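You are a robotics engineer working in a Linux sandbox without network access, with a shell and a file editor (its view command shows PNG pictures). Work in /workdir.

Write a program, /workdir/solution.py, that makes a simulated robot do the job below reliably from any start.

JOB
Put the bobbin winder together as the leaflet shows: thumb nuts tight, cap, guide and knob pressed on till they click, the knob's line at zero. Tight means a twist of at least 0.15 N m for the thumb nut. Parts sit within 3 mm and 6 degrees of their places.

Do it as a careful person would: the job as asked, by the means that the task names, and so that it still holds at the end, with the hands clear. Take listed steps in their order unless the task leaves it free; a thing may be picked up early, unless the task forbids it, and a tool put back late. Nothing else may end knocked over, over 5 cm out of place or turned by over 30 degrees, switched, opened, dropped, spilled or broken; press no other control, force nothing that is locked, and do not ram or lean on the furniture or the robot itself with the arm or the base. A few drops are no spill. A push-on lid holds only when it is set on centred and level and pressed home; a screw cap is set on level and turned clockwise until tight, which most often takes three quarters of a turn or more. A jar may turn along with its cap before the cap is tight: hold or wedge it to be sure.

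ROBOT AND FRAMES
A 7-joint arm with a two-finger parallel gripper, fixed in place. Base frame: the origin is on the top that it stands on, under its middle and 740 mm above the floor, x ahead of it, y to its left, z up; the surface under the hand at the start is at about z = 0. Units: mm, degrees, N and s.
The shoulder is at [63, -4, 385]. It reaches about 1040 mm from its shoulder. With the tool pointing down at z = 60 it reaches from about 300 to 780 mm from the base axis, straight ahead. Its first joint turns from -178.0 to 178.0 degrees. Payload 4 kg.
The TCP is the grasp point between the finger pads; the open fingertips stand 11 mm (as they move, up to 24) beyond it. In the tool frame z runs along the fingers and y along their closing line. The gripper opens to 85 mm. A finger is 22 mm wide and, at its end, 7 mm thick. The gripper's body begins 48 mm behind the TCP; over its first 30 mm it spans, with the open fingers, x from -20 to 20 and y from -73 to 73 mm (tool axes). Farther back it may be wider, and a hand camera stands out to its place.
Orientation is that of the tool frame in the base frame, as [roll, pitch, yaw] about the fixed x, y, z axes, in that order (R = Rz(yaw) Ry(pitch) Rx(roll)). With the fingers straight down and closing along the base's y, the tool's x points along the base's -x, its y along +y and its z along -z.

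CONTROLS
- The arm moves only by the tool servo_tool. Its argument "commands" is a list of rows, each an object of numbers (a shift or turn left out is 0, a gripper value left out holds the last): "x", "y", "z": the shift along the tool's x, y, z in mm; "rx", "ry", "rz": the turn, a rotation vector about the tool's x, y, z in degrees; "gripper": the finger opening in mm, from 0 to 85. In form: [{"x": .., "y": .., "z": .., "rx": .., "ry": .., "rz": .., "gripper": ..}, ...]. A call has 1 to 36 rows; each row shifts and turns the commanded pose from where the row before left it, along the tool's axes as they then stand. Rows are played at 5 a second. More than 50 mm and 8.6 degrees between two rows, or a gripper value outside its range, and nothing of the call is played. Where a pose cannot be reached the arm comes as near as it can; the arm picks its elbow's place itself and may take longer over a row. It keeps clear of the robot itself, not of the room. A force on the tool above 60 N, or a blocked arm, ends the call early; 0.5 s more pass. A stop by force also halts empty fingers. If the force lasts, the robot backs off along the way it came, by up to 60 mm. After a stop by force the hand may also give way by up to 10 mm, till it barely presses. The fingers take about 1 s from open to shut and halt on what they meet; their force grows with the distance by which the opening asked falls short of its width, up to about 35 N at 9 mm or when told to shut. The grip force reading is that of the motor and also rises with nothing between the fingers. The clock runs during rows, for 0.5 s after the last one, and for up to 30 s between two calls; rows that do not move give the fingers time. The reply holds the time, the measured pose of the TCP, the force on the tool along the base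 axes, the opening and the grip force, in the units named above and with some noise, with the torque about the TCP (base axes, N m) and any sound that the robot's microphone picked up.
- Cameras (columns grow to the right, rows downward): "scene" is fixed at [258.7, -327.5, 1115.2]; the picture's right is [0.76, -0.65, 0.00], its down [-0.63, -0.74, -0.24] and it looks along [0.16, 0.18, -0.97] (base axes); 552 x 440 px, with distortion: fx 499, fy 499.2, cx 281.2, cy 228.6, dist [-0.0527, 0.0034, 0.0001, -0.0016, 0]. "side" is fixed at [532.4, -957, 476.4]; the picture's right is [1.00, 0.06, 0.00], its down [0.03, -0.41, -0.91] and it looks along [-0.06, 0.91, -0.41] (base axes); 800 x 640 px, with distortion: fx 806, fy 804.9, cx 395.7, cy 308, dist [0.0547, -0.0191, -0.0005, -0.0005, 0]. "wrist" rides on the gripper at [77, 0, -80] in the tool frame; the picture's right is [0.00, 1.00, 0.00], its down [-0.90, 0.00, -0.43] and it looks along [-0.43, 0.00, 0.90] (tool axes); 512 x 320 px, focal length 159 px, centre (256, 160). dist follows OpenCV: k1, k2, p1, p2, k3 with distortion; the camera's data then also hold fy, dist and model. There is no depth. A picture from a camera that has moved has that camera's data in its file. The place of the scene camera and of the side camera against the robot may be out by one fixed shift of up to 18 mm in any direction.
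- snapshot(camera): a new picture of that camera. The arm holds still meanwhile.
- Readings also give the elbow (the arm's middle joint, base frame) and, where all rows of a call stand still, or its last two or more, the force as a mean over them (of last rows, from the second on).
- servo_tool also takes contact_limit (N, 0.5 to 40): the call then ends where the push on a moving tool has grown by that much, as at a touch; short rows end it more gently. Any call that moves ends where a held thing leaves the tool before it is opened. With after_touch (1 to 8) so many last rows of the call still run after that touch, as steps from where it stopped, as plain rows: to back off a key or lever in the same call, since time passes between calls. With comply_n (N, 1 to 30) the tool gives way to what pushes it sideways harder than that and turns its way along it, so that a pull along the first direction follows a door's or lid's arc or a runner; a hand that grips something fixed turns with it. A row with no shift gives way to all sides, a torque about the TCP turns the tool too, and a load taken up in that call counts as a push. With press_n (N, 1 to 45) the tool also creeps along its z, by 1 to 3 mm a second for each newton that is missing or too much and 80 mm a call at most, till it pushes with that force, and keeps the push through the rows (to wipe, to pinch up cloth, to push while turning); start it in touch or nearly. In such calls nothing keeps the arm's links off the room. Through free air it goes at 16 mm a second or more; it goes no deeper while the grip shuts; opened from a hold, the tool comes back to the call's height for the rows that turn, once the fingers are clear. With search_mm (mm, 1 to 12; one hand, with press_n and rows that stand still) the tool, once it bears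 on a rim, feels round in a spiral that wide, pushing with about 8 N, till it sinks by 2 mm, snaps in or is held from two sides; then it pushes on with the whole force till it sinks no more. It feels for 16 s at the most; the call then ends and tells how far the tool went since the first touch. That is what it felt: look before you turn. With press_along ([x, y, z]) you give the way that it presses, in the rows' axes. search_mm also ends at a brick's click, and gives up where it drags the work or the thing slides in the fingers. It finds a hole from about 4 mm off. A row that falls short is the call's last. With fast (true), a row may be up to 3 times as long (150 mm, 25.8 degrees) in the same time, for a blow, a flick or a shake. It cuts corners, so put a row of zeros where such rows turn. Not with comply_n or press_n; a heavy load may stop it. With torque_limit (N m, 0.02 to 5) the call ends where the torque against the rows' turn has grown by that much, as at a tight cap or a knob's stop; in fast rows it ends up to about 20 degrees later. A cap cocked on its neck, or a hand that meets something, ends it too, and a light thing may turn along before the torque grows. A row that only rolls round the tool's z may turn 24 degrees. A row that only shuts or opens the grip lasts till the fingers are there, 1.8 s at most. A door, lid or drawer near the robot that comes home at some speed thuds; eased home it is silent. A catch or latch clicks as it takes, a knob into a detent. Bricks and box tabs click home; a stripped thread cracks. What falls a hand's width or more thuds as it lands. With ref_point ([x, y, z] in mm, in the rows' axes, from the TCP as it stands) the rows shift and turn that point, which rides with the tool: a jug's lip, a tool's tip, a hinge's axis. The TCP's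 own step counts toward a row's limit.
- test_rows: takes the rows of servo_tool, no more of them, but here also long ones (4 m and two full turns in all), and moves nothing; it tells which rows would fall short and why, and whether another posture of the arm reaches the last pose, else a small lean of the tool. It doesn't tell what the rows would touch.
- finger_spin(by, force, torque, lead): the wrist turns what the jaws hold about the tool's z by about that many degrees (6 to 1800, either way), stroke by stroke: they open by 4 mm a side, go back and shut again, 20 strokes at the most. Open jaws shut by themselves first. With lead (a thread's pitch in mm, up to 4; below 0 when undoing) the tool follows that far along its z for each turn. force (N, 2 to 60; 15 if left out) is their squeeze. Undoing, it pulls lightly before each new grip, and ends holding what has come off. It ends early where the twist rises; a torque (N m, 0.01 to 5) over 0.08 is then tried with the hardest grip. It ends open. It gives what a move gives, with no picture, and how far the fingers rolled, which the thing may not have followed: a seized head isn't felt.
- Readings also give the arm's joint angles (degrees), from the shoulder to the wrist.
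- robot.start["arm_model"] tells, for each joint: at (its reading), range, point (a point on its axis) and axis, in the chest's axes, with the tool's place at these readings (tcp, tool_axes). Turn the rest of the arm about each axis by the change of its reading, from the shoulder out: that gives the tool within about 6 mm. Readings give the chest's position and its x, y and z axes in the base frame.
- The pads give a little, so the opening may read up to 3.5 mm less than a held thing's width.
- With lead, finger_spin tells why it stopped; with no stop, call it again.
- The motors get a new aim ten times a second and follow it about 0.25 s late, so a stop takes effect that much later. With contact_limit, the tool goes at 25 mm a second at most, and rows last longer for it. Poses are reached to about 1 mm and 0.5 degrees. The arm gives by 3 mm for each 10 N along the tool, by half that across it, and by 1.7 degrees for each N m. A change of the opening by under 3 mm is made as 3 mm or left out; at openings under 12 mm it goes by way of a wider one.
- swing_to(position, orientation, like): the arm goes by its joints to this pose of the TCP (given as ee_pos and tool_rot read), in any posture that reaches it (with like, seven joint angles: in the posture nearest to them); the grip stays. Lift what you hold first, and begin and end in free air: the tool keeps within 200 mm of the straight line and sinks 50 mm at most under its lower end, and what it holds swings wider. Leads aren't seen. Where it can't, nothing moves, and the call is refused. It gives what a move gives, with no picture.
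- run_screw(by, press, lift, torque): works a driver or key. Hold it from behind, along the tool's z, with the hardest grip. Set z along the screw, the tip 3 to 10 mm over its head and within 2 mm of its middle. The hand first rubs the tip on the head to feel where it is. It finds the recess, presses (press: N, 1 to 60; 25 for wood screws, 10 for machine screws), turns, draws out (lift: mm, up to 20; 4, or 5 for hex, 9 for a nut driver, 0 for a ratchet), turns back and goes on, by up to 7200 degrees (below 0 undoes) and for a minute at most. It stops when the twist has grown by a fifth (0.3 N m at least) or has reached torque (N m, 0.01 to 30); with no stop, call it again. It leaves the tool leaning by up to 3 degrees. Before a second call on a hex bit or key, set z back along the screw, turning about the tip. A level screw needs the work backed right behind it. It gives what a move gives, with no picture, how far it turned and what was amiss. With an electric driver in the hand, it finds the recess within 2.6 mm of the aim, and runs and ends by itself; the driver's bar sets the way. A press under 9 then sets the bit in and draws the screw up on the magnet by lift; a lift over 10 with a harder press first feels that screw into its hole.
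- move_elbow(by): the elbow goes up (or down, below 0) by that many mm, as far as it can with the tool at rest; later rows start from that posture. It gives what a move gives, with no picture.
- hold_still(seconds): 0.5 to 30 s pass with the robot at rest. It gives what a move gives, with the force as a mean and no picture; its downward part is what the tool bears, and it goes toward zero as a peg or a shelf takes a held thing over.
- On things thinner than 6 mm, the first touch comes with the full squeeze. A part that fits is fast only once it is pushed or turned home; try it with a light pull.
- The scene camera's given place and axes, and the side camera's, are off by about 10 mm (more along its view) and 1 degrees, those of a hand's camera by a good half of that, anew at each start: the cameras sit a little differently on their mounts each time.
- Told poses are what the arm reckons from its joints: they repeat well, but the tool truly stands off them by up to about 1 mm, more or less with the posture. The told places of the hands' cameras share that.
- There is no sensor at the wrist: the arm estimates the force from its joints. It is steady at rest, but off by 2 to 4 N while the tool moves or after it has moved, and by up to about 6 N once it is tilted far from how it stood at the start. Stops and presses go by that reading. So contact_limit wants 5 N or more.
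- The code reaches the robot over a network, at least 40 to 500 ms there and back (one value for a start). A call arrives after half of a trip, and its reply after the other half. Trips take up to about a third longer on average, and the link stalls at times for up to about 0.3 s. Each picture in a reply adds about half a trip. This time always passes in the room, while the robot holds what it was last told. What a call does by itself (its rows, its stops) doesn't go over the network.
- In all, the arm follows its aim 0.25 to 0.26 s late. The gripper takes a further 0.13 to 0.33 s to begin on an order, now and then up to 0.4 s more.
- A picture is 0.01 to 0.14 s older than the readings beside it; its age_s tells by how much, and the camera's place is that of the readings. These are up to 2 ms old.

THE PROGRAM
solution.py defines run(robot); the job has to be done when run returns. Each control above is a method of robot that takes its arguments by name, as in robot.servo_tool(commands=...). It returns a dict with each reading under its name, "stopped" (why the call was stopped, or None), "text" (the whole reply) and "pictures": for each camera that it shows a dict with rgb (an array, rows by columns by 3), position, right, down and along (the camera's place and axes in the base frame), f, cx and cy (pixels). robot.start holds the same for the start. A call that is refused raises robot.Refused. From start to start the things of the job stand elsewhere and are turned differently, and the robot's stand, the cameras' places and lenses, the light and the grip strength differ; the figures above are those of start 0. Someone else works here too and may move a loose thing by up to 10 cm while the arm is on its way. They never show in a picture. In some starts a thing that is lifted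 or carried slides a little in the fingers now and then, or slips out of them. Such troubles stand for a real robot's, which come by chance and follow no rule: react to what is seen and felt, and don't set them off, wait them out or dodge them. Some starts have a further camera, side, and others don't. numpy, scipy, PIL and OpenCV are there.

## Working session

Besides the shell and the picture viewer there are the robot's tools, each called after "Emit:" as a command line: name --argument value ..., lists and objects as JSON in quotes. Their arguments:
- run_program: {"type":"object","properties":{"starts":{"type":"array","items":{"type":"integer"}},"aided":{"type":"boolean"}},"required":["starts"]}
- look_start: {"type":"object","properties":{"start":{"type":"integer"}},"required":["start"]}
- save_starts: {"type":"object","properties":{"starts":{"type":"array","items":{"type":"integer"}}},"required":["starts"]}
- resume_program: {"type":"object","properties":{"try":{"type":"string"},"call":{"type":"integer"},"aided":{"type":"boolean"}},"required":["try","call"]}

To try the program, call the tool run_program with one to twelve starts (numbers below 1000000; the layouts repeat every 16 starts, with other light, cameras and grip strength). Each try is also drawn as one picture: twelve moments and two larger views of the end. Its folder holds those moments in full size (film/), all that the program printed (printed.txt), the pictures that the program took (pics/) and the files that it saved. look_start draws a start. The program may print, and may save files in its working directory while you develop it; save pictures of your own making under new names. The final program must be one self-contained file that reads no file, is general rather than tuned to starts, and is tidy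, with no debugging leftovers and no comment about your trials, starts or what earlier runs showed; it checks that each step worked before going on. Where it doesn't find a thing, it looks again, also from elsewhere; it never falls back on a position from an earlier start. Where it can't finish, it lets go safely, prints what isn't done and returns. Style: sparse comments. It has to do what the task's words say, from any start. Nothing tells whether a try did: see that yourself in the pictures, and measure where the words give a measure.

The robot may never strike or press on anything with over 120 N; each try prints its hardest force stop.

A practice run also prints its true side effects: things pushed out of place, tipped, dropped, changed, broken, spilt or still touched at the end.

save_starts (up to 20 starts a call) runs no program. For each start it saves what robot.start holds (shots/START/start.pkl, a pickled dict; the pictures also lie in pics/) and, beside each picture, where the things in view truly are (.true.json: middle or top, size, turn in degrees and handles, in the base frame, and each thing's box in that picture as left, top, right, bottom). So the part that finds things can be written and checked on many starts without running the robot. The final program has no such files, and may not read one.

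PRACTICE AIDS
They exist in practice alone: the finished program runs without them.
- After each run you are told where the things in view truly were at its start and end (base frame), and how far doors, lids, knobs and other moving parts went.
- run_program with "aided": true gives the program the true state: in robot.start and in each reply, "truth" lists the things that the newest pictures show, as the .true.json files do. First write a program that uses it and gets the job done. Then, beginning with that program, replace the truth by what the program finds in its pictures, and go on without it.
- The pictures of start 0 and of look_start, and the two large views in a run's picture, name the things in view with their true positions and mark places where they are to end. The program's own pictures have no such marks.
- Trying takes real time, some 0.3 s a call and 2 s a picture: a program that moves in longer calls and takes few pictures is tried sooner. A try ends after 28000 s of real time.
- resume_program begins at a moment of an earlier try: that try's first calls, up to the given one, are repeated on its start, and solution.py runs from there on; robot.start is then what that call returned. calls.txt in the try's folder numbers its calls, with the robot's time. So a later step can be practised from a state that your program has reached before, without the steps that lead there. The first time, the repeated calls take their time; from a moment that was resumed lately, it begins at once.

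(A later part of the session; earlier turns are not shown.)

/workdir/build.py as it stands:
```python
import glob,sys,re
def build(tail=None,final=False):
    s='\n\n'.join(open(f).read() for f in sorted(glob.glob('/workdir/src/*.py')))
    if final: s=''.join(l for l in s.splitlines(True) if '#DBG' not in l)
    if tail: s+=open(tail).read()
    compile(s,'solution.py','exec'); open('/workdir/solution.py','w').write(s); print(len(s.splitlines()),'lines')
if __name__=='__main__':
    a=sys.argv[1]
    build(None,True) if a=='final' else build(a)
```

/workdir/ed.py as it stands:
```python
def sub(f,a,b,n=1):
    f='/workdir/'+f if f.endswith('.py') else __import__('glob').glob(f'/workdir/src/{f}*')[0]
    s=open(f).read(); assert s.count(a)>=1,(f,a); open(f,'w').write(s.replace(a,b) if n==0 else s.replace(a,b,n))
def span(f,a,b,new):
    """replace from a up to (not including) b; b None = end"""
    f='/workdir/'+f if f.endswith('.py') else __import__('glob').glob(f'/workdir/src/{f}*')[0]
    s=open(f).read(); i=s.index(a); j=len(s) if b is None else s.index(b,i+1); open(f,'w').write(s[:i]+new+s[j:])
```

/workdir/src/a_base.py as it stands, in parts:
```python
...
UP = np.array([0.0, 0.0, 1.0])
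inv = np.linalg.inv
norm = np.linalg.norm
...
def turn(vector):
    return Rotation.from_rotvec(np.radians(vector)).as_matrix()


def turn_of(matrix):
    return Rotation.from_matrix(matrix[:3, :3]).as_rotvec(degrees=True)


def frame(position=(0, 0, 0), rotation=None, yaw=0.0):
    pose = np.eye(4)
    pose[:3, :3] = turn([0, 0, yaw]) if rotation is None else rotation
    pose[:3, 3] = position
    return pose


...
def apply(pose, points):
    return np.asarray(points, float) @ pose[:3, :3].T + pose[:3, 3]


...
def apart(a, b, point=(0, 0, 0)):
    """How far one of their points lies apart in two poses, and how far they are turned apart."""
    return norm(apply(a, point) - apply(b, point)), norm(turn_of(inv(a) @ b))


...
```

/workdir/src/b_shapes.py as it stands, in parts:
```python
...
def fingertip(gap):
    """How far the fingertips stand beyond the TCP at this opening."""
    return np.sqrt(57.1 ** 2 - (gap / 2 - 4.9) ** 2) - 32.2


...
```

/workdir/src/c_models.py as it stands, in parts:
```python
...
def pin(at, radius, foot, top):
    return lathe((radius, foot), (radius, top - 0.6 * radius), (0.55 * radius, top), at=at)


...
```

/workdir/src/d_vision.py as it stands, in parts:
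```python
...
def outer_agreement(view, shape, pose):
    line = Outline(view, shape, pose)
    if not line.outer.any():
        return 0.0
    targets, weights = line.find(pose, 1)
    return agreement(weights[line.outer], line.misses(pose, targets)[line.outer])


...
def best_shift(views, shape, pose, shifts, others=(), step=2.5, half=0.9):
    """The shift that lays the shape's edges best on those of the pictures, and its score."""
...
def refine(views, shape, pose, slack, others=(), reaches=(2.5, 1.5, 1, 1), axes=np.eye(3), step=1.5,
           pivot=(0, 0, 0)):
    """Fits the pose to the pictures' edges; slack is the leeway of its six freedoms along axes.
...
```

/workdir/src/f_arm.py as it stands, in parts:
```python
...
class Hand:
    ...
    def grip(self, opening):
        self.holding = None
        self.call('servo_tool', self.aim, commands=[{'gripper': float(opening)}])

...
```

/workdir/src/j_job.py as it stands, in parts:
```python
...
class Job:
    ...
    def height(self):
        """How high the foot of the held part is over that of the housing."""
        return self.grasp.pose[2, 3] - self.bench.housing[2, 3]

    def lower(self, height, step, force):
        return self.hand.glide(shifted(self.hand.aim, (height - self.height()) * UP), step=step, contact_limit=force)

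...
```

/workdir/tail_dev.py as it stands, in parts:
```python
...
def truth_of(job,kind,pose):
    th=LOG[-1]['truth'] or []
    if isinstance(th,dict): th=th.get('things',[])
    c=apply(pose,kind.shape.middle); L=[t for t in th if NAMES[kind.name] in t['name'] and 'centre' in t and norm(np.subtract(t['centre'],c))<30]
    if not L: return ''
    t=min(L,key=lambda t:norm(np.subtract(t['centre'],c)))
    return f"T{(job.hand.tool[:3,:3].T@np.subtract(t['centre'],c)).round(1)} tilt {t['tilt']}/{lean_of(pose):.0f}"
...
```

```bash
cd /workdir && cat src/h_scout.py src/i_grasps.py
```

```text
# ---------------------------------------------------------------- looking round

class Scout:
    """Moves the camera about to fill in the bench."""

    def __init__(self, hand, bench):
        self.hand, self.bench = hand, bench
        self.home = hand.footprint()
        self.rounds, self.dead_ends = 0, []

    def space(self, without=None, floor=0.0):
        fence = hull(np.vstack([self.bench.outline, self.home]))
        return Space(self.hand.arm, self.bench.things(without), fence, floor)

    def visit(self, pose, joints, space):
        """A view from this pose, or None if there is no free way to it."""
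        points = self.hand.arm.forward(joints[None])[1][0]
        if min(space.room(pose, self.hand.gap), space.arm_room(pose, points)) < 12:
            return None
        try:
            self.hand.travel(pose, joints, space, berths=(28, 14))
        except NoWay:
            return None
        return self.hand.look()

    def stations(self, height, spacing):
        """Reachable poses that turn the camera to the ground; they differ from round to round."""
        poses, phase = [], 0.37 * self.rounds % 1
        self.rounds += 1
        for radius in np.arange(130 + phase * spacing, 850, spacing):
            for bearing in np.arange(phase, 2 * np.pi * radius / spacing) * np.degrees(spacing / radius):
                position = self.hand.arm.foot + turn([0, 0, bearing]) @ [radius, 0, height]
                poses += [frame(position, pointing_down(bearing + yaw, tilt))
                          for yaw, tilt in ((0, 28), (0, 45), (80, 22), (-80, 22), (0, -10))]
        joints, costs = self.hand.arm.postures(poses)
        return [(pose, q) for pose, q, cost in zip(poses, joints, costs) if cost < 3]

    def sweep(self, floor, margin, least):
        """Yields views from above the floor, till the bench and a margin round it have been seen."""
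        cells = level_grid(1500, 40) + self.hand.arm.foot
        unseen, stations = np.ones(len(cells), bool), self.stations(floor + 45, 0.3 * floor + 70)
        for _ in range(20):
            space, fixtures = self.space(floor=floor), self.bench.fixtures()
            wanted = np.nonzero(unseen & (inside(self.bench.outline, cells) > -margin))[0]

            def covered(view, screens):
                near = wanted[norm((cells[wanted] - view.eye)[:, :2], axis=1) < 1.2 * view.eye[2]]
                return near[view.shows(cells[near], screens, 12)]

            def worth(station, screens):
                count = len(covered(self.hand.view.moved(station[0]), screens))
                return count / (1 + abs(station[1] - self.hand.joints).max() / 200) * (count >= least)

            ranked = sorted((s for s in stations if space.room(s[0], self.hand.gap) > 12), key=lambda s: -worth(s, ()))
            scored = [(worth(station, fixtures), station) for station in ranked[:40]]
            views = (self.visit(*station, space) for score, station in sorted(scored, key=lambda s: -s[0]) if score)
            view = next(filter(None, views), None)
            if view is None:
                return
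            unseen[covered(view, fixtures)] = False
            yield view

    def views_of(self, point, distance, floor, count):
        """Views of a point from well spread sides and slants."""
        poses = []
        for yaw, tilt in itertools.product(range(0, 360, 20), (5, 22, 42)):
            pose = frame(rotation=pointing_down(yaw, tilt))
            camera = self.hand.view.moved(pose).pose
            poses.append(shifted(pose, point - apply(camera, [0, -0.1 * distance, distance])))
        options = [(pose, q) for pose, q, cost in zip(poses, *self.hand.arm.postures(poses)) if cost < 4]
        space, views = self.space(floor=floor), []

        def novelty(option):
            turns = [norm(turn_of(inv(view.tool) @ option[0])) for view in views]
            return min(turns + [62]) - 0.12 * abs(option[1] - self.hand.joints).max()

        while options and len(views) < count:
            options.sort(key=novelty)
            views += filter(None, [self.visit(*options.pop(), space)])
        return views

    def survey(self):
        """Finds the fixtures from on high, then the camera's place on the hand, then the loose parts."""
        hand, bench = self.hand, self.bench
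        views = [hand.view]
        bench.widen(views)
        hand.glide(shifted(hand.tool, max(0, 350 - hand.tool[2, 3]) * UP))
        for _ in range(3):
            for view in self.sweep(300, 120, 25):
                views.append(view)
                bench.widen([view])
            if bench.find_fixtures(views):
                break
        else:
            raise Trouble('the housing, the leaflet or the rack was not found')
        for distance in (210, 260, 310):
            close = self.views_of(apply(bench.housing, DECK * UP), distance, 120, 7)
            found = calibrate(close, bench.housing, hand.mount)
            if found:
                break
        else:
            raise Trouble('the housing could not be measured')
        hand.mount, bench.housing = found
        for view in views:
            view.pose = view.told @ hand.mount
        bench.outline = None
        bench.widen(views + close)
        bench.refit_fixtures(views + close)
        low = list(self.sweep(110, -10, 4))
        bench.refit_fixtures(low + close)
        bench.scan(low + close)

    def search(self, near=None):
        """Looks for the parts that are missing, first where one was lost."""
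        bench = self.bench
        looks = [self.search_bench, self.search_housing, self.search_rack]
        if near is not None:
            tops = (self.search_housing, HOUSING, bench.housing), (self.search_rack, RACK, bench.rack)
            first = [look for look, shape, pose in tops if inside(hull(apply(pose, shape.corners)[:, :2]), near) > -80]
            looks = [lambda: bench.scan(self.views_of(near, 230, 110, 2))] + sorted(looks, key=lambda look: look not in first)
        for look in looks:
            if bench.missing():
                look()

    def search_bench(self):
        for view in itertools.chain(self.sweep(110, 0, 4), self.sweep(180, 0, 4)):
            self.bench.scan([view])
            if not self.bench.missing():
                return

    def search_housing(self):
        bench, step = self.bench, self.bench.steps[0]
        views = self.views_of(apply(bench.housing, DECK * UP), 230, 130, 4)
        bench.scan(views)
        if step.kind in bench.missing():
            part = Part({step.kind: (0, bench.housing @ step.seat)}, 'pin')
            part.options[step.kind] = bench.on_pin(part, views)
            bench.parts += [part] * bool(part.score > 0.55)
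        bench.comb(views, bench.housing, [(x, y, DECK) for x in np.linspace(-108, 108, 7) for y in (-52, -17, 17, 52)])

    def search_rack(self):
        bench = self.bench
        views = self.views_of(apply(bench.rack, [115, 0, RACK_TOP]), 240, 130, 3)
        bench.scan(views)
        bench.comb(views, bench.rack, [(x, y, RACK_TOP) for x in np.linspace(20, 236, 7) for y in (-15, 15)])
# ---------------------------------------------------------------- planning grasps

BACK_OFF, HOVER = 75.0, 25.0


def backed(tool, distance):
    return tool @ frame([0, 0, -distance])


def tip_corners(rotation, gap):
    """The corners of a fingertip about the TCP, the lower one first."""
    corners = np.array([[-11, 0, fingertip(gap)], [11, 0, fingertip(gap)]]) @ rotation.T
    return corners[np.argsort(corners[:, 2].round(6), kind='stable')]


def level_grasp(width, height, tips, tilt, lean=0):
    """The tool's pose about a thing that rests on the origin, with the camera toward +x."""
    rotation = pointing_down(0, tilt)
    slant, rise = np.radians(max(abs(tilt), 0.01)), 0.75 * min(height - tips, 16)
    ahead = min(rise / np.tan(slant), 22 / np.cos(slant) - rise * np.tan(slant))
    offset = (ahead - rise * np.tan(slant)) / 2 * (1 if tilt >= 0 else -1)
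    grasp = frame([-offset, 0, 0] - tip_corners(rotation, width)[0], rotation)
    return frame([0, 0, tips + (width / 2 + 14) * np.sin(np.radians(abs(lean)))], turn([lean, 0, 0])) @ grasp


def raising_grasp(kind, tilt):
    """The tool's pose about an upright part such that it can also lie on the side away from the fingers."""
    rotation = pointing_down(0, tilt)
    low, high = tip_corners(rotation, kind.width)
    reach = min(kind.width / 2 - 1.5, 8) * np.sign(tilt)
    return frame([reach - high[0], 0, max(kind.tips, 1.5) - low[2]], rotation)


class Move:
    """A pose of the tool at a part, with the ways there and back and what it all costs."""

    def __init__(self, tool, pose, width, cost=0.0):
        self.tool, self.hold, self.width, self.cost = tool, inv(tool) @ pose, width, cost
        self.opening = min(width + 15, 85)
        self.there = self.back = self.joints = self.stance = None
        self.checked = False

    @property
    def pose(self):
        return self.tool @ self.hold

    def carried(self, motion):
        """The same move at a part that has undergone this motion."""
        move = copy.copy(self)
        move.tool = motion @ self.tool
        move.there, move.back = (([motion @ pose for pose in way[0]], *way[1:]) for way in (self.there, self.back))
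        return move


class Planner:
    """Finds ways to take a part and to set it down. With fine, it tries more and accepts less room."""

    def __init__(self, scout, part, fine=False):
        self.scout, self.arm, self.part, self.kind, self.fine = scout, scout.hand.arm, part, part.kind, fine
        self.with_part, self.without_part = scout.space(), scout.space(part)

    def carrying_picks(self, tilts, leans=(0,), shifts=(0,)):
        """Grasps with the closing line about level."""
        kind, pose = self.kind, self.part.pose
        corners = apply(pose, kind.body)
        floor, height = corners[:, 2].min(), np.ptp(corners[:, 2])
        foot = np.r_[apply(pose, kind.shape.middle)[:2], floor]
        standing = abs(pose[2, 2]) > 0.98
        tips = (kind.tips if self.part.on == 'rack' else max(kind.tips, 0.4)) if standing else max(1.5, height / 2 - 8)
        all_round = standing and not kind.square
        first = heading(pose[:, 0 if standing else 2])
        moves = []
        for side in first + np.arange(0, 360, (5 if self.fine else 15) if all_round else 90):
            place = frame(foot, yaw=side)
            width = kind.width if all_round else np.ptp(corners @ place[:3, 1])
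            held = pose @ frame(yaw=(side - first) * np.sign(pose[2, 2])) if all_round and not kind.period else pose
            for tilt, lean, shift in itertools.product(tilts, (0,) if all_round else leans, shifts):
                cost = 0.012 * abs(tilt) + 0.008 * max(-tilt, 0) + 0.1 * abs(lean) + 0.1 * abs(shift)
                grasp = shifted(level_grasp(width, height, tips, tilt, lean), [shift, 0, 0])
                if width < 70:
                    moves.append(Move(place @ grasp, held, width, cost + (abs(width - kind.width) > 4)))
        return self.with_ways(moves)

    def turning_pick(self):
        """A grasp after which a quarter turn about the closing line brings the part nearer to upright."""
        kind, picks = self.kind, []
        for pick in self.carrying_picks((-50, -45, -40, 40, 45, 50), shifts=(0, -5, 5) if kind.square else (0,)):
            pick.stance = turn(-90 * np.sign(pick.tool[2, 0]) * pick.tool[:3, 1]) @ pick.pose[:3, :3]
            before, after = (abs(r[2, 2]) if kind.flips else r[2, 2] for r in (pick.pose, pick.stance))
            if after > before + 0.5 and apply(kind.resting(pick.stance), kind.centre)[2] < max(kind.width, kind.height):
                picks.append(pick)
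        return self.cheapest(picks)

    def raising_picks(self):
        """Grasps of a long, lying part that also serve to stand it up."""
        kind, pose, moves = self.kind, self.part.pose, []
        if abs(pose[2, 2]) > 0.7 or kind.height < 1.5 * kind.width:
            return []
        for pose, tilt in itertools.product([pose, kind.flipped(pose)][:1 + kind.flips], (45, -45, 35, -35, 55, -55)):
            turned_pose = pose @ frame(yaw=heading(-pose[2, :2] * np.sign(tilt)))
            moves.append(Move(turned_pose @ raising_grasp(kind, tilt), pose if kind.period else turned_pose,
                              kind.width, 0.02 * abs(abs(tilt) - 45) + 0.3 * (tilt < 0)))
        return self.with_ways(moves)

    def with_ways(self, picks):
        lift = 5 if self.part.on != 'rack' else 32 if self.kind.name == 'mast' else 10
        for pick in picks:
            lifted = shifted(pick.tool, lift * UP)
            pick.opening += 10 * (self.kind.height > 50)
            pick.there = [backed(pick.tool, BACK_OFF), pick.tool], pick.opening, self.with_part
            pick.back = [pick.tool, lifted, backed(lifted, BACK_OFF)], pick.width, self.without_part
        return self.reachable(picks)

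    def places(self, hold, width, poses, rise):
        """Ways to lower the part, so held, from this far above any of the poses."""
        moves = []
        for pose in poses:
            tool = pose @ inv(hold)
            lowest = tool[2, 3] + tip_corners(tool[:3, :3], width)[0, 2]
            above = max(0, apply(pose, self.kind.shape.corners)[:, 2].min() + 0.4 - lowest) * UP
            move = Move(shifted(tool, above), shifted(pose, above), width)
            move.opening = min(width + 11, 85)
            move.there = [shifted(tool, rise * UP), move.tool], width, self.without_part
            move.back = [move.tool, backed(move.tool, BACK_OFF)], move.opening, self.without_part
            moves.append(move)
        return self.reachable(moves)

    def reachable(self, moves):
        """The moves that the arm can make from end to end, cheapest first."""
        if not moves:
            return []
        joints, costs = self.arm.postures([move.tool for move in moves])
        for ends in ([move.back[0][-1] for move in moves], [move.there[0][0] for move in moves]):
            found, spare = self.arm.solve(np.array(ends), joints)
            costs[(spare < 1) | (abs(found - joints).max(1) > 50)] = np.inf
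        for move, start, cost in zip(moves, found, costs):
            gaps = [apart(move.tool, pose) for pose in self.scout.dead_ends]
            move.joints = start
            move.cost += cost + sum(3 * np.exp(-angle / 25) for distance, angle in gaps if distance < 50)
        return sorted((move for move in moves if np.isfinite(move.cost)), key=lambda move: move.cost)

    def cheapest(self, moves):
        """The cheapest move once tight clearance is charged for; None if none is free."""
        while moves:
            move = min(moves, key=lambda move: move.cost)
            if move.checked:
                return move if np.isfinite(move.cost) else None
            move.cost, move.checked = move.cost + self.tightness(move), True
        return None

    def tightness(self, move):
        room, least = np.inf, -3.5 if self.fine else 0.0
        for poses, gap, space in (move.there, move.back):
            room = min(room, space.room_along(poses, gap, least))
            if room < least:
                return np.inf
        start, space = move.there[0][0], self.without_part
        wide = min(space.arm_room(start, self.arm.forward(move.joints[None])[1][0]), space.room(start, move.there[1]) + 5)
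        return np.inf if wide < 0 else max(0, 1 - room / 4) ** 2 + max(0, 1 - wide / 30)

    def fitting(self, step, hold, width):
        """The best way to fit the part, so held, or None."""
        seat = self.scout.bench.housing @ step.seat
        poses = [seat @ frame(yaw=yaw) for yaw in range(0, 360, self.kind.period or 15)]
        return self.cheapest(self.places(hold, width, poses, step.entry - step.height + HOVER))

    def direct_pick(self, step):
        """The best pick that also serves to fit the part, or None."""
        picks = self.carrying_picks(self.tilts()) if self.part.pose[2, 2] > 0.7 else self.raising_picks()
        groups = {}
        for pick in picks:
            groups.setdefault((pick.hold.round(1) + 0.0).tobytes(), []).append(pick)
        best, least = None, np.inf
        for moves in groups.values():
            pick = self.cheapest(moves) if moves[0].cost < least else None
            place = pick and pick.cost < least and self.fitting(step, pick.hold, pick.width)
            if place and pick.cost + place.cost < least:
                best, least = pick, pick.cost + place.cost
        return best

    def tilts(self):
        return range(-40, 61, 5 if self.fine else 10)

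    def spinning_pick(self):
        """A grasp of a nut on its thread, as nearly along it as the arm can."""
        kind, head = self.kind, apply(self.part.pose, [0, 0, 9])
        for slant in range(0, 13, 2):
            tools = [backed(frame(head, pointing_down(yaw, tilt)), fingertip(kind.width) - 6)
                     for yaw in range(0, 360, 15) for tilt in {slant, -slant}]
            pick = self.cheapest(self.with_ways([Move(tool, self.part.pose, kind.width) for tool in tools]))
            if pick:
                return pick
        return None

    def pick(self, step):
        """The best pick; if it has a stance, the part is first to be set down in that."""
        if self.part.on == 'pin':
            return self.spinning_pick() if step.fit == 'screw' else self.cheapest(self.carrying_picks(self.tilts()))
        pick = self.direct_pick(step)
        if pick is None and self.part.pose[2, 2] < 0.7:
            pick = self.cheapest(self.raising_picks()) or self.turning_pick()
            if pick and pick.stance is None:
                pick.stance = np.eye(3)
        if pick is None:
            pick = self.cheapest(self.carrying_picks(self.tilts(), range(-32, 33, 8)))
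            if pick:
                pick.stance = pick.pose[:3, :3]
        return pick

    def staging(self, step, hold, width, stance):
        """A way to set the part down where it can well be taken again, or None."""
        fallback = None
        for spot in self.scout.bench.free_spots(self.arm.foot, self.part.centre, self.part)[:6]:
            poses = [self.kind.resting(turn([0, 0, yaw]) @ stance, spot) for yaw in range(0, 360, 20)]
            moves = self.places(hold, width, poses, 45)
            for _ in range(len(moves) if self.kind.square or stance[2, 2] < 0.7 else 1):
                move = self.cheapest(moves)
                if move is None:
                    break
                moves.remove(move)
                fallback = fallback or move
                later = copy.copy(self)
                later.part = Part({self.kind: (1, self.kind.resting(move.pose[:3, :3], spot))})
                later.with_part = self.without_part
                if later.direct_pick(step) or stance[2, 2] < 0.7 and not later.raising_picks() and later.turning_pick():
                    return move
        return fallback
```

```bash
cd /workdir && cat src/j_job.py; cat off.py show.py inhand.py
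```

```text
# ---------------------------------------------------------------- the work

SQUASH = 11.0


class Grasp:
    """A part between the fingers; hold is its pose in the tool's frame."""

    def __init__(self, hand, part, hold, width):
        self.hand, self.part, self.kind, self.width = hand, part, part.kind, width
        self.hold = self.taken = hold

    @property
    def pose(self):
        return self.hand.tool @ self.hold

    def measure(self, view):
        """Finds how the part now sits: as it was taken, unless its outline is no longer there.

        One picture tells little about distance, so the part is only sought across the line of sight.
        """
        kind, tool = self.kind, view.tool
        before = tool @ self.taken
        sight = apply(before, kind.centre) - view.eye
        across = np.cross(tool[:3, 1], sight) / norm(sight)
        axes = np.c_[across, tool[:3, 1], np.cross(across, tool[:3, 1])]
        pivot = np.clip(apply(inv(self.taken), [0, 0, fingertip(self.width) - 4]), *kind.core_range)

        def fitted(pose, swing):
            pose = refine([view], kind.shape, pose, (0.7, 0.5, 0.1, 0.2, swing, 0.3), axes=axes, pivot=pivot)[0]
            return pose, outer_agreement(view, kind.shape, pose)

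        pose, quality = fitted(before, 0.3)
        hinge = frame(apply(before, pivot), tool[:3, :3])
        shifts = np.arange(-12, 12.1, 0.7)[:, None] * across
        guesses = [best_shift([view], kind.shape, hinge @ frame(rotation=turn([0, angle, 0])) @ inv(hinge) @ before, shifts)
                   for angle in range(-32, 33, 4)]
        slid, better = max((fitted(guess, 2) for guess, _ in sorted(guesses, key=lambda guess: -guess[1])[:4]),
                           key=lambda fit: fit[1])
        off = lambda p: np.r_[(apply(p, pivot) - apply(before, pivot)) @ axes[:, :2], turn_of(inv(tool) @ p @ inv(self.taken))[1]].round(1)  #DBG
        print('   measure', round(quality, 2), off(pose), '|', round(better, 2), off(slid), 'SLID' * bool(quality < 0.5 and better > 0.6 and better > quality + 0.25), truth_of(JOB[0], kind, before))  #DBG
        if quality < 0.5 and better > 0.6 and better > quality + 0.25:
            pose, quality, self.taken = slid, better, inv(tool) @ slid
        if kind.period and not kind.square:
            pose = refine([view], kind.shape, pose, (0, 0, 0, 0, 0, 5), axes=pose[:3, :3])[0]
        self.hold = inv(tool) @ pose
        if kind.soft and quality * colour_match(view, kind, pose) < 0.1:
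            raise Lost('the part is no longer seen between the fingers')
        return quality


class Job:
    """Takes the parts one by one and fits them."""

    def __init__(self, robot):
        self.hand, self.bench = Hand(robot), Bench()
        self.scout = Scout(self.hand, self.bench)
        self.grasp, self.way_out, self.opening = None, [], 85.0

    def go(self, move):
        """Swings to where a move begins."""
        load = self.grasp and (self.grasp.kind.shape, self.grasp.hold)
        try:
            self.hand.travel(move.there[0][0], move.joints, self.scout.space(), load)
        except NoWay:
            self.scout.dead_ends.append(move.tool)
            raise

    def withdraw(self):
        way, self.way_out = self.way_out, []
        if way:
            self.hand.glide(*between(self.hand.aim, way[0], 10, np.inf)[:2], *way)

    def plan(self, part, method, *arguments):
        plans = (method(Planner(self.scout, part, fine), *arguments) for fine in (False, True))
        return next(filter(None, plans), None)

    def reach_for(self, step):
        """Brings the open hand over a part for this step; returns the part and how to take it."""
        hand, bench = self.hand, self.bench
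        for _ in range(6):
            if not bench.candidates():
                self.scout.search()
            if not bench.candidates():
                raise Trouble('it was not found')
            plans = ((part, self.plan(part, Planner.pick, step)) for part in bench.candidates())
            part, pick = next((plan for plan in plans if plan[1]), (bench.candidates()[0], None))
            planned = part.pose
            if pick is None or part.stirred:
                views = self.scout.views_of(part.centre, 170, 90, 3) or [hand.view]
                (bench.settle if part.on == 'nothing' else bench.review)(part, views)
                bench.scan(views)
                continue
            print(step.kind.name, 't', hand.reply['time'], part.on, part.centre.round(), 'lean', lean_of(part.pose).round(), 'tilt', np.degrees(np.arcsin(pick.tool[2, 0])).round(), 'cost', round(pick.cost, 1), 'stage' * (pick.stance is not None))  #DBG
            hand.grip(pick.opening)
            self.go(pick)
            views = [hand.look()]
            bench.review(part, views)
            bench.scan(views)
            if part in bench.candidates():
                if np.less(apart(planned, part.pose, part.kind.centre), (8, 12)).all():
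                    return part, pick.carried(part.pose @ inv(planned))
        raise Trouble('there is no way to take it')

    def take(self, part, pick):
        hand, kind, planned = self.hand, part.kind, part.pose
        self.way_out, self.opening = [pick.there[0][0]], pick.opening
        part.misses += 1
        self.scout.dead_ends.append(pick.tool)
        views = [hand.view]
        if hand.glide(backed(pick.tool, BACK_OFF - 10), backed(pick.tool, 4), step=5, contact_limit=8):
            raise Trouble('the fingers met something')
        views.append(hand.look())
        others = self.bench.things(part)
        pose = judge(views, kind, planned, others, (2, 2, 0.6, 0, 0, 4))[1]
        near = refine(views[1:], kind.shape, pose, (0.3, 0.3, 0, 0, 0, 0), others)[1]
        print('   near', round(near, 2), (pose[:3, 3] - planned[:3, 3]).round(1), pose[2, 3].round(1), truth_of(self, kind, pose))  #DBG
        if near < 0.3 and part.misses < 3:
            raise Trouble('the part has moved')
        pick = pick.carried(pose @ inv(planned))
        hand.glide(pick.tool, step=1.5, contact_limit=8)
        hold = inv(hand.tool) @ pick.pose
        hand.grip(pick.width - SQUASH if kind.soft else 0)
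        if not -6 - SQUASH * kind.soft < hand.gap - pick.width < 2.5 or hand.reply['gripper_force'] < 3:
            raise Trouble('the part is not between the fingers')
        hand.holding = hand.gap
        part.misses -= 1
        self.scout.dead_ends.pop()
        part.put(pick.pose, 'hand')
        self.grasp = Grasp(hand, part, shifted(hold, [0, -apply(hold, kind.shape.middle)[1], 0]), pick.width)
        self.way_out = pick.back[0][1:]

    def let_go(self, pose, on):
        hand = self.hand
        self.grasp.part.put(pose, on)
        self.grasp, self.way_out = None, [backed(hand.tool, BACK_OFF)]
        hand.grip(self.opening)
        self.withdraw()

    def set_down(self, step, stance):
        hand, grasp = self.hand, self.grasp
        place = self.plan(grasp.part, Planner.staging, step, grasp.hold, grasp.width, stance)
        if place is None:
            raise Trouble('there is no place to set it down')
        self.go(place)
        grasp.measure(hand.look())
        self.opening = place.opening
        hand.glide(shifted(place.pose, 8 * UP) @ inv(grasp.hold), step=5, contact_limit=8)
        hand.glide(shifted(place.pose, -2 * UP) @ inv(grasp.hold), step=1, contact_limit=6)
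        grasp.part.stirred = stance[2, 2] < 0.7 or lean_of(grasp.part.pose) > 10
        self.let_go(grasp.kind.resting(place.pose[:3, :3], apply(grasp.pose, grasp.kind.centre) * [1, 1, 0]), 'nothing')

    def sight(self, step):
        """Measures the held part and its seat in one picture; returns the pose of the seat."""
        view, grasp, bench = self.hand.look(), self.grasp, self.bench
        grasp.measure(view)
        held = [(grasp.kind.shape, grasp.pose)]
        bench.track_housing([view], held)
        return bench.housing @ step.seat

    def hover(self, step):
        """Brings the held part over its pin; returns the move that fits it."""
        grasp = self.grasp
        for _ in range(4):
            hold, housing = grasp.hold, self.bench.housing
            place = self.plan(grasp.part, Planner.fitting, step, hold, grasp.width)
            if place is None:
                break
            try:
                self.go(place)
            except NoWay:
                continue
            self.sight(step)
            changes = np.array([apart(hold, grasp.hold), apart(housing, self.bench.housing)])
            if (changes < [4, 5]).all():
                return place
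        raise Trouble('the part cannot be fitted as it is held')

    def height(self):
        """How high the foot of the held part is over that of the housing."""
        return self.grasp.pose[2, 3] - self.bench.housing[2, 3]

    def lower(self, height, step, force):
        return self.hand.glide(shifted(self.hand.aim, (height - self.height()) * UP), step=step, contact_limit=force)

    def thread(self, step):
        """Gets the held part on to its pin, or into its socket; returns how low the fingers may take it."""
        hand, grasp, kind = self.hand, self.grasp, step.kind
        place = self.hover(step)
        off = inv(self.bench.housing @ step.seat) @ place.pose
        yaw = round(heading(off[:, 0]) / kind.period) * kind.period if kind.period else heading(off[:, 0])
        self.opening = place.opening

        def at(height):
            return self.bench.housing @ step.seat @ frame((height - step.height) * UP, yaw=yaw + twist) @ inv(grasp.hold)

        for twist in np.array([0, 2.5, -2.5, 0, 5, -5]) * kind.square:
            hand.glide(at(step.entry + 9), step=5, contact_limit=8)
            self.sight(step)
            self.way_out = [at(step.entry + HOVER)]
            err = turn([0, 0, np.random.rand() * 360]) @ [AIM_ERROR, 0, 0]; at0 = at; at = lambda h: shifted(at0(h), err)  #DBG
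            hand.glide(at(step.entry + 6), at(step.entry + 3), step=3, contact_limit=8)
            stopped = hand.glide(at(step.threaded - 1.5), step=1.5, contact_limit=6)
            at = at0  #DBG
            print('   enter', twist, 'BLOCKED' * bool(stopped), round(self.height() - step.entry, 1), 'off', (inv(self.bench.housing @ step.seat) @ grasp.pose)[:2, 3].round(1), 'F', hand.reply['contact_force'])  #DBG
            if self.height() > max(step.threaded, step.entry - 5):
                hand.press_down(8, 1, search_mm=4)
                print('   felt', round(self.height() - step.entry, 1), 'off', (inv(self.bench.housing @ step.seat) @ grasp.pose)[:2, 3].round(1), hand.reply['stopped'], hand.reply['text'].splitlines()[-2:])  #DBG
            if self.height() < step.threaded + 0.5:
                return step.height + off[2, 3]
            hand.glide(shifted(hand.tool, (step.entry + 9 - self.height()) * UP), step=4)
        raise Trouble('the part does not go on')

    def seat(self, step, lowest):
        """Takes a threaded part down as far as it goes freely."""
        if self.height() > lowest + 4:
            self.lower(lowest + 3, 4, 10)
        if self.height() > lowest + 5:
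            self.hand.press_down(10, 1, search_mm=2)
        if self.height() > lowest:
            self.lower(lowest - 1, 1, 6)
        quality = self.grasp.measure(self.hand.look())
        off = (inv(self.bench.housing @ step.seat) @ self.grasp.pose)[:3, 3]
        print('   down', round(self.height(), 1), 'want', round(lowest, 1), off.round(1), round(quality, 2))  #DBG
        return abs(self.height() - lowest) < 2.5 and norm(off[:2]) < 3 and quality > 0.35

    def press_home(self, step):
        """Presses the held part on till it clicks."""
        hand, part = self.hand, self.grasp.part
        for force in (20, 30, 40):
            if not hand.clicked and not part.fast:
                hand.press_down(force, 3)
                print('   press', force, hand.clicked, self.grasp.pose[2, 3].round(1))  #DBG
        part.fast |= hand.clicked
        hand.glide(shifted(hand.tool, 0.08 * max(hand.reply['contact_force'][2], 0) * UP), step=1)

    def tighten(self):
        """Spins the held nut down till it takes the twist."""
        hand, part = self.hand, self.grasp.part
        hand.holding = None
        for _ in range(6):
            stopped = hand.call('finger_spin', by=900, force=15, torque=0.25, lead=1.0)
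            print('   spun', stopped, hand.tool[:3, 3], [l for l in hand.reply['text'].splitlines() if 'rolled' in l])  #DBG
            if stopped:
                part.fast = 'torque asked' in stopped
                return

    def inspect(self, part, step):
        """Looks at a part that was left on its pin; tells whether it is home."""
        bench, kind = self.bench, part.kind
        views = [self.hand.look()]
        bench.track_housing(views)
        score, pose = bench.on_pin(part, views)
        if score < 0.45 or not (part.fast or step.fit == 'screw'):
            views += self.scout.views_of(part.centre, 170, 90, 2)
            score, pose = bench.on_pin(part, views)
        if score < (0.2 if part.fast else 0.4):
            bench.parts.remove(part)
            raise Trouble('the part is not on its pin')
        part.put(pose, 'pin')
        off = inv(bench.housing @ step.seat) @ pose
        askew = abs((heading(off[:, 0]) + kind.period / 2) % kind.period - kind.period / 2) if kind.period else 0
        print('   inspect', round(score, 2), off[:3, 3].round(1), round(askew, 1))  #DBG
        return off[2, 3] < (4 if part.fast else 2.6) and askew < 4 and (part.fast or step.fit == 'loose')

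    def advance(self, step):
        """Takes the part for this step and brings it one stage on."""
        hand = self.hand
        part, pick = self.reach_for(step)
        on_pin, hand.clicked, lowest = part.on == 'pin', False, step.height
        self.take(part, pick)
        if not on_pin:
            if hand.glide(self.way_out[0], step=4, contact_limit=15):
                raise Trouble('the part does not come away')
            self.withdraw()
            self.grasp.measure(hand.look())
            if pick.stance is not None:
                return self.set_down(step, pick.stance)
            lowest = self.thread(step)
        if step.fit == 'loose':
            part.fast = self.seat(step, lowest)
        elif step.fit == 'click':
            if on_pin and step.kind.period:
                seat = self.bench.housing @ step.seat
                hand.glide(shifted(seat, self.grasp.pose[:3, 3] - seat[:3, 3]) @ inv(self.grasp.hold), torque_limit=0.6)
            self.press_home(step)
        elif on_pin:
            self.tighten()
        else:
            self.lower(step.entry - 8, 1, 6)
        self.let_go(part.pose if step.fit == 'screw' and on_pin else self.grasp.pose, 'pin')
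        if self.inspect(part, step):
            self.bench.mount(part)

    def recover(self, trouble):
        """Gets the hand empty and into free air."""
        hand, bench, grasp = self.hand, self.bench, self.grasp
        if isinstance(trouble, Lost):
            bench.parts.remove(grasp.part)
            self.grasp, below = None, grasp.pose[:3, 3] * [1, 1, 0]
            self.withdraw()
            hand.grip(60)
            hand.wait(2)
            bench.scan([hand.look()])
            self.scout.search(below)
        elif grasp:
            self.withdraw()
            self.set_down(bench.steps[0], np.eye(3) if grasp.pose[2, 2] > 0.7 else grasp.pose[:3, :3])
        else:
            hand.grip(self.opening)
            self.withdraw()

    def do(self, step):
        trouble = None
        for _ in range(24):
            checkpoint(self) if trouble is None else None  #DBG
            try:
                if trouble:
                    trouble = self.recover(trouble)
                else:
                    self.advance(step)
            except Trouble as error:
                print('   TROUBLE', self.hand.reply['time'], error)  #DBG
                trouble = error
            if step not in self.bench.steps:
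                return
        raise trouble or Trouble('it does not go home')

    def assemble(self):
        if not self.bench.surveyed:
            self.scout.survey()
            self.scout.search()
            self.bench.surveyed = True
        while self.bench.steps:
            self.do(self.bench.steps[0])

    def retire(self):
        """Puts down what may still be held and takes the hand clear."""
        hand = self.hand
        hand.holding = None
        if self.grasp:
            hand.glide(shifted(hand.tool, -self.grasp.pose[2, 3] * UP), step=5, contact_limit=6)
            self.let_go(self.grasp.pose, 'nothing')
        hand.grip(self.opening)
        self.withdraw()
        hand.glide(shifted(hand.tool, 60 * UP), step=10, contact_limit=10)


def run(robot):
    job = Job(robot)
    try:
        job.assemble()
    except (Trouble, robot.Refused) as trouble:
        print(f'Stopped: {trouble}.')
    job.retire()
    left = [step.kind.name for step in job.bench.steps]
    print(f'Not done: {", ".join(left)}.' if left else 'The bobbin winder is assembled.')
"""offline job from a checkpoint"""
from dev import *
exec(open('/workdir/tail_dev.py').read().replace("open('trace.txt','w')","None"))
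def job_at(run,t=None):
    folder=glob.glob(f'/workdir/runs/{run}*')[0]
    if t is None: s=pickle.load(open(folder+'/views.pkl','rb'))[1]
    else: s=pickle.load(open(min(glob.glob(folder+'/state_*.pkl'),key=lambda f:abs(float(f[-11:-4])-t)),'rb'))
    class R: start=s['start']
    job=Job(R); h,b=job.hand,job.bench; h.mount=s['mount']; h.joints=s['joints']; h.tool=h.aim=s['tool']
    fill(job,s); return job
"""python show.py RUN t0 t1 [scale] [cols] [crop]: montage of wrist pictures of a run between two times"""
import sys,pickle,glob,numpy as np,cv2
run=glob.glob(f'/workdir/runs/{sys.argv[1]}*')[0]; LOG,state=pickle.load(open(run+'/views.pkl','rb'))
t0,t1=float(sys.argv[2]),float(sys.argv[3]); sc=float(sys.argv[4]) if len(sys.argv)>4 else 1; cols=int(sys.argv[5]) if len(sys.argv)>5 else 3
crop=int(sys.argv[6]) if len(sys.argv)>6 else 0
ims=[]
for e in LOG:
    if t0<=e['time']<=t1:
        im=np.asarray(e['picture']['rgb'])[...,2::-1].copy()
        if crop: im=im[max(0,195-crop):195+crop,256-crop:256+crop]
        im=cv2.resize(im,None,fx=sc,fy=sc,interpolation=cv2.INTER_CUBIC)
        cv2.putText(im,f"{e['time']:.0f} g{e['gap']:.0f}",(3,14),0,.5,(0,255,255),1); ims.append(im)
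while len(ims)%cols: ims.append(ims[0]*0)
cv2.imwrite('/workdir/v/show.png',np.vstack([np.hstack(ims[i:i+cols]) for i in range(0,len(ims),cols)])); print(len(ims))
from dev import *
import sys
def load(run):
    run=glob.glob(f'/workdir/runs/{run}*')[0]; LOG,state=pickle.load(open(run+'/views.pkl','rb'))
    for e in LOG: e['view']=lambda e=e: View(e['picture'],state['camera'],state['mount'],e['tool'],e['gap'],state['wood'])
    return LOG,state
if __name__=='__main__':
    LOG,state=load(sys.argv[1]); rows=[]
    for step in map(int,sys.argv[2].split(',')):
        idx=[i for i,e in enumerate(LOG) if e['step']==step and e['hold'] is not None][:3]; kind=STEPS[step].kind
        hold=LOG[idx[0]]['hold']; ims=[]
        v=LOG[idx[0]-1]['view'](); c=apply(v.tool@hold,kind.centre)-4*v.tool[:3,2]*-1
        ims.append(draw(v,[],5,(c,28)))
        for k,i in enumerate(idx):
            v=LOG[i]['view'](); c=apply(v.tool@hold,kind.centre)
            if k==0: ims.append(draw(v,[],5,(c,28)))
            ims.append(draw(v,[(kind.shape,v.tool@hold)],5,(c,28)))
        rows+=ims+[ims[0]*0]*(5-len(ims))
    mont(rows,'v/show.png',5)
```

```bash
cd /workdir && cat > e1.py <<'EOF'
from ed import *
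span('j','        kind, tool = self.kind, view.tool\n        before','        if kind.period and not kind.square:','''        kind, tool = self.kind, view.tool
        before = tool @ self.taken
        sight = apply(before, kind.centre) - view.eye
        across = np.cross(tool[:3, 1], sight) / norm(sight)
        down = np.cross(tool[:3, 1], np.cross(tool[:3, 1], UP))
        slide = down / norm(down) if abs(down @ across) > 0.3 else across
        pivot = np.clip(apply(inv(self.taken), [0, 0, fingertip(self.width) - 4]), *kind.core_range)

        def fitted(pose, way, swing):
            axes = np.c_[way, tool[:3, 1], np.cross(way, tool[:3, 1])]
            pose = refine([view], kind.shape, pose, (0.7, 0.5, 0.1, 0.2, swing, 0.3), axes=axes, pivot=pivot)[0]
            return pose, outer_agreement(view, kind.shape, pose)

        pose, quality = fitted(before, across, 0.3)
        hinge = frame(apply(before, pivot), tool[:3, :3])
        shifts = np.arange(-12, 14.1, 0.7)[:, None] * slide
        swung = [best_shift([view], kind.shape, hinge @ frame(rotation=turn([0, angle, 0])) @ inv(hinge) @ before, shifts)
                 for angle in range(-32, 33, 4)]
        fits = [fitted(guess, slide, 2) for guess, _ in sorted(swung, key=lambda guess: -guess[1])[:4]]
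        fits.append(fitted(best_shift([view], kind.shape, before, shifts)[0], slide, 0.3))
        slid, better = max(fits, key=lambda fit: fit[1] - 0.015 * min(apart(before, fit[0])[1], 10))
        off = lambda p: np.r_[(apply(p, pivot) - apply(before, pivot)) @ tool[:3, :3], turn_of(inv(tool) @ p @ inv(self.taken))[1]].round(1)  #DBG
        print('   measure', round(quality, 2), off(pose), '|', round(better, 2), off(slid), 'SLID' * bool(quality < 0.5 and better > 0.6 and better > quality + 0.25), truth_of(JOB[0], kind, before))  #DBG
        if quality < 0.5 and better > 0.6 and better > quality + 0.25:
            pose, quality, self.taken = slid, better, inv(tool) @ slid
''')
sub('j','''        One picture tells little about distance, so the part is only sought across the line of sight.''','''        One picture tells little about distance, so a part that has slid is sought along gravity.''')
sub('j',"or hand.reply['gripper_force'] < 3:","or hand.reply['gripper_force'] < 3 and not kind.soft:")
sub('j','SQUASH = 11.0','SQUASH = 10.0')
sub('j','''        if self.height() > lowest + 4:
            self.lower(lowest + 3, 4, 10)
''','''        if step.kind.soft:
            # Squeezed felt binds on the pin.
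            self.lower(min(step.entry - 14, self.height()), 3, 8)
            self.hand.grip(self.grasp.width - 4)
            self.lower(lowest + 2, 4, 10)
            return False
        if self.height() > lowest + 4:
            self.lower(lowest + 3, 4, 10)
''')
EOF
python e1.py && python build.py tail_dev.py && grep -n "def seek" -A14 src/e_finding.py >/dev/null; cat t27.py; cat dev.py
```

```text
2136 lines
from off import *
from inhand import load
LOG,state=load('014_start3'); job=job_at('014_start3',880); JOB.append(job)
V=lambda *ts:[e['view']() for e in LOG if any(abs(e['time']-t)<1 for t in ts)]
k=KINDS['nut']; oth=job.bench.fixtures()
for ts,p in(((897,),(709,-126)),((897,902),(709,-126)),((914,),(741,-102)),((919,),(741,-102)),((914,919,924),(741,-102)),((941,944,948),(661,-125))):
    t=time.time(); seek(V(*ts),k,[np.r_[p,0.]],10,oth); print(ts,round(time.time()-t,1))
import glob,pickle
import numpy as np, cv2
np.set_printoptions(precision=2,suppress=True,linewidth=200)
def source(): return '\n\n'.join(open(f).read() for f in sorted(glob.glob('/workdir/src/*.py')))
exec(compile(source(),'lib','exec'))
from mont import mont
def draw(view,items,scale=3,crop=None,others=()):
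    im=cv2.resize(view.rgb[...,::-1].astype(np.uint8),None,fx=scale,fy=scale,interpolation=cv2.INTER_CUBIC)
    for shape,pose in items:
        o=Outline(view,shape,pose,others,1.5)
        if not len(o.points): continue
        t,w=o.find(pose,1); m=abs(o.misses(pose,t))
        for u,ww,mm in zip((o.pixels(pose)+.5)*scale-.5,w,m):
            cv2.circle(im,(int(u[0]*16),int(u[1]*16)),12,(0,255,0) if ww>0 and mm<.6 else (0,0,255),-1,cv2.LINE_AA,4)
    if crop is not None:
        u=view.project(np.array(crop[0],float)); h=crop[1]
        im=cv2.getRectSubPix(im,(2*h*scale,2*h*scale),tuple(float(a) for a in (np.round(u)*scale)))
    return im
def fit_dims(make,p0,data,sig=None,reaches=(3,2,1.5,1,1,1),verbose=True):
    """make(params, k)-> (shape,pose) for data item k=(view,others)"""
    names=list(p0); x=np.array([p0[n] for n in names],float); x0=x.copy()
    for reach in reaches:
        A=[];B=[];Wt=[]
        for k,(v,oth) in enumerate(data):
            sh,pose=make(dict(zip(names,x)),k); o=Outline(v,sh,pose,oth,1.5)
            if len(o.points)<4: continue
            t,w=o.find(pose,reach); r=o.misses(pose,t); eye=apply(inv(pose),v.eye)
            def segs(s): return [(p.low,p.high) for p in s.pieces],s.marks
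            # express each point by its nearest model segment
            def allsegs(s):
                a=[];b=[]
                for p in s.pieces:
                    a+=[p.high,p.low,p.low]; b+=[np.roll(p.high,-1,0),p.high,np.roll(p.low,-1,0)]
                for m in s.marks: a.append(m); b.append(np.roll(m,-1,0))
                return np.vstack(a),np.vstack(b)
            a,b=allsegs(sh); d=b-a; s=np.clip(((o.points[:,None]-a)*d).sum(-1)/np.maximum((d*d).sum(-1),1e-9),0,1)
            i=norm(a+s[...,None]*d-o.points[:,None],axis=-1).argmin(1); s=s[np.arange(len(i)),i][:,None]
            J=[]
            for j in range(len(x)):
                y=x.copy(); y[j]+=.05; s2,p2=make(dict(zip(names,y)),k); a,b=allsegs(s2)
                J.append((((v.project(apply(p2,a[i]*(1-s)+b[i]*s))-t)*o.normals).sum(1)-r)/.05)
            A.append(np.array(J).T);B.append(r);Wt.append(w)
        A=np.vstack(A);B=np.concatenate(B);Wt=np.concatenate(Wt); dx=np.zeros(len(x))
        for _ in range(5):
            w=Wt/(1+((B+A@dx)/(.3*reach))**2); H=A.T@(w[:,None]*A)+np.eye(len(x))*.05
            dx=-np.linalg.solve(H,A.T@(w*B)+.05*(x-x0))
        x+=dx
    sd=np.sqrt(np.diag(inv(H)))*.3
    if verbose: print(' '.join(f'{n}={a:.2f}({s:.2f})' for n,a,s in zip(names,x,sd)),'| q %.2f med %.2f'%(np.mean((Wt>0)&(abs(B)<.6)),np.median(abs(B[Wt>0]))))
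    return dict(zip(names,x))
```

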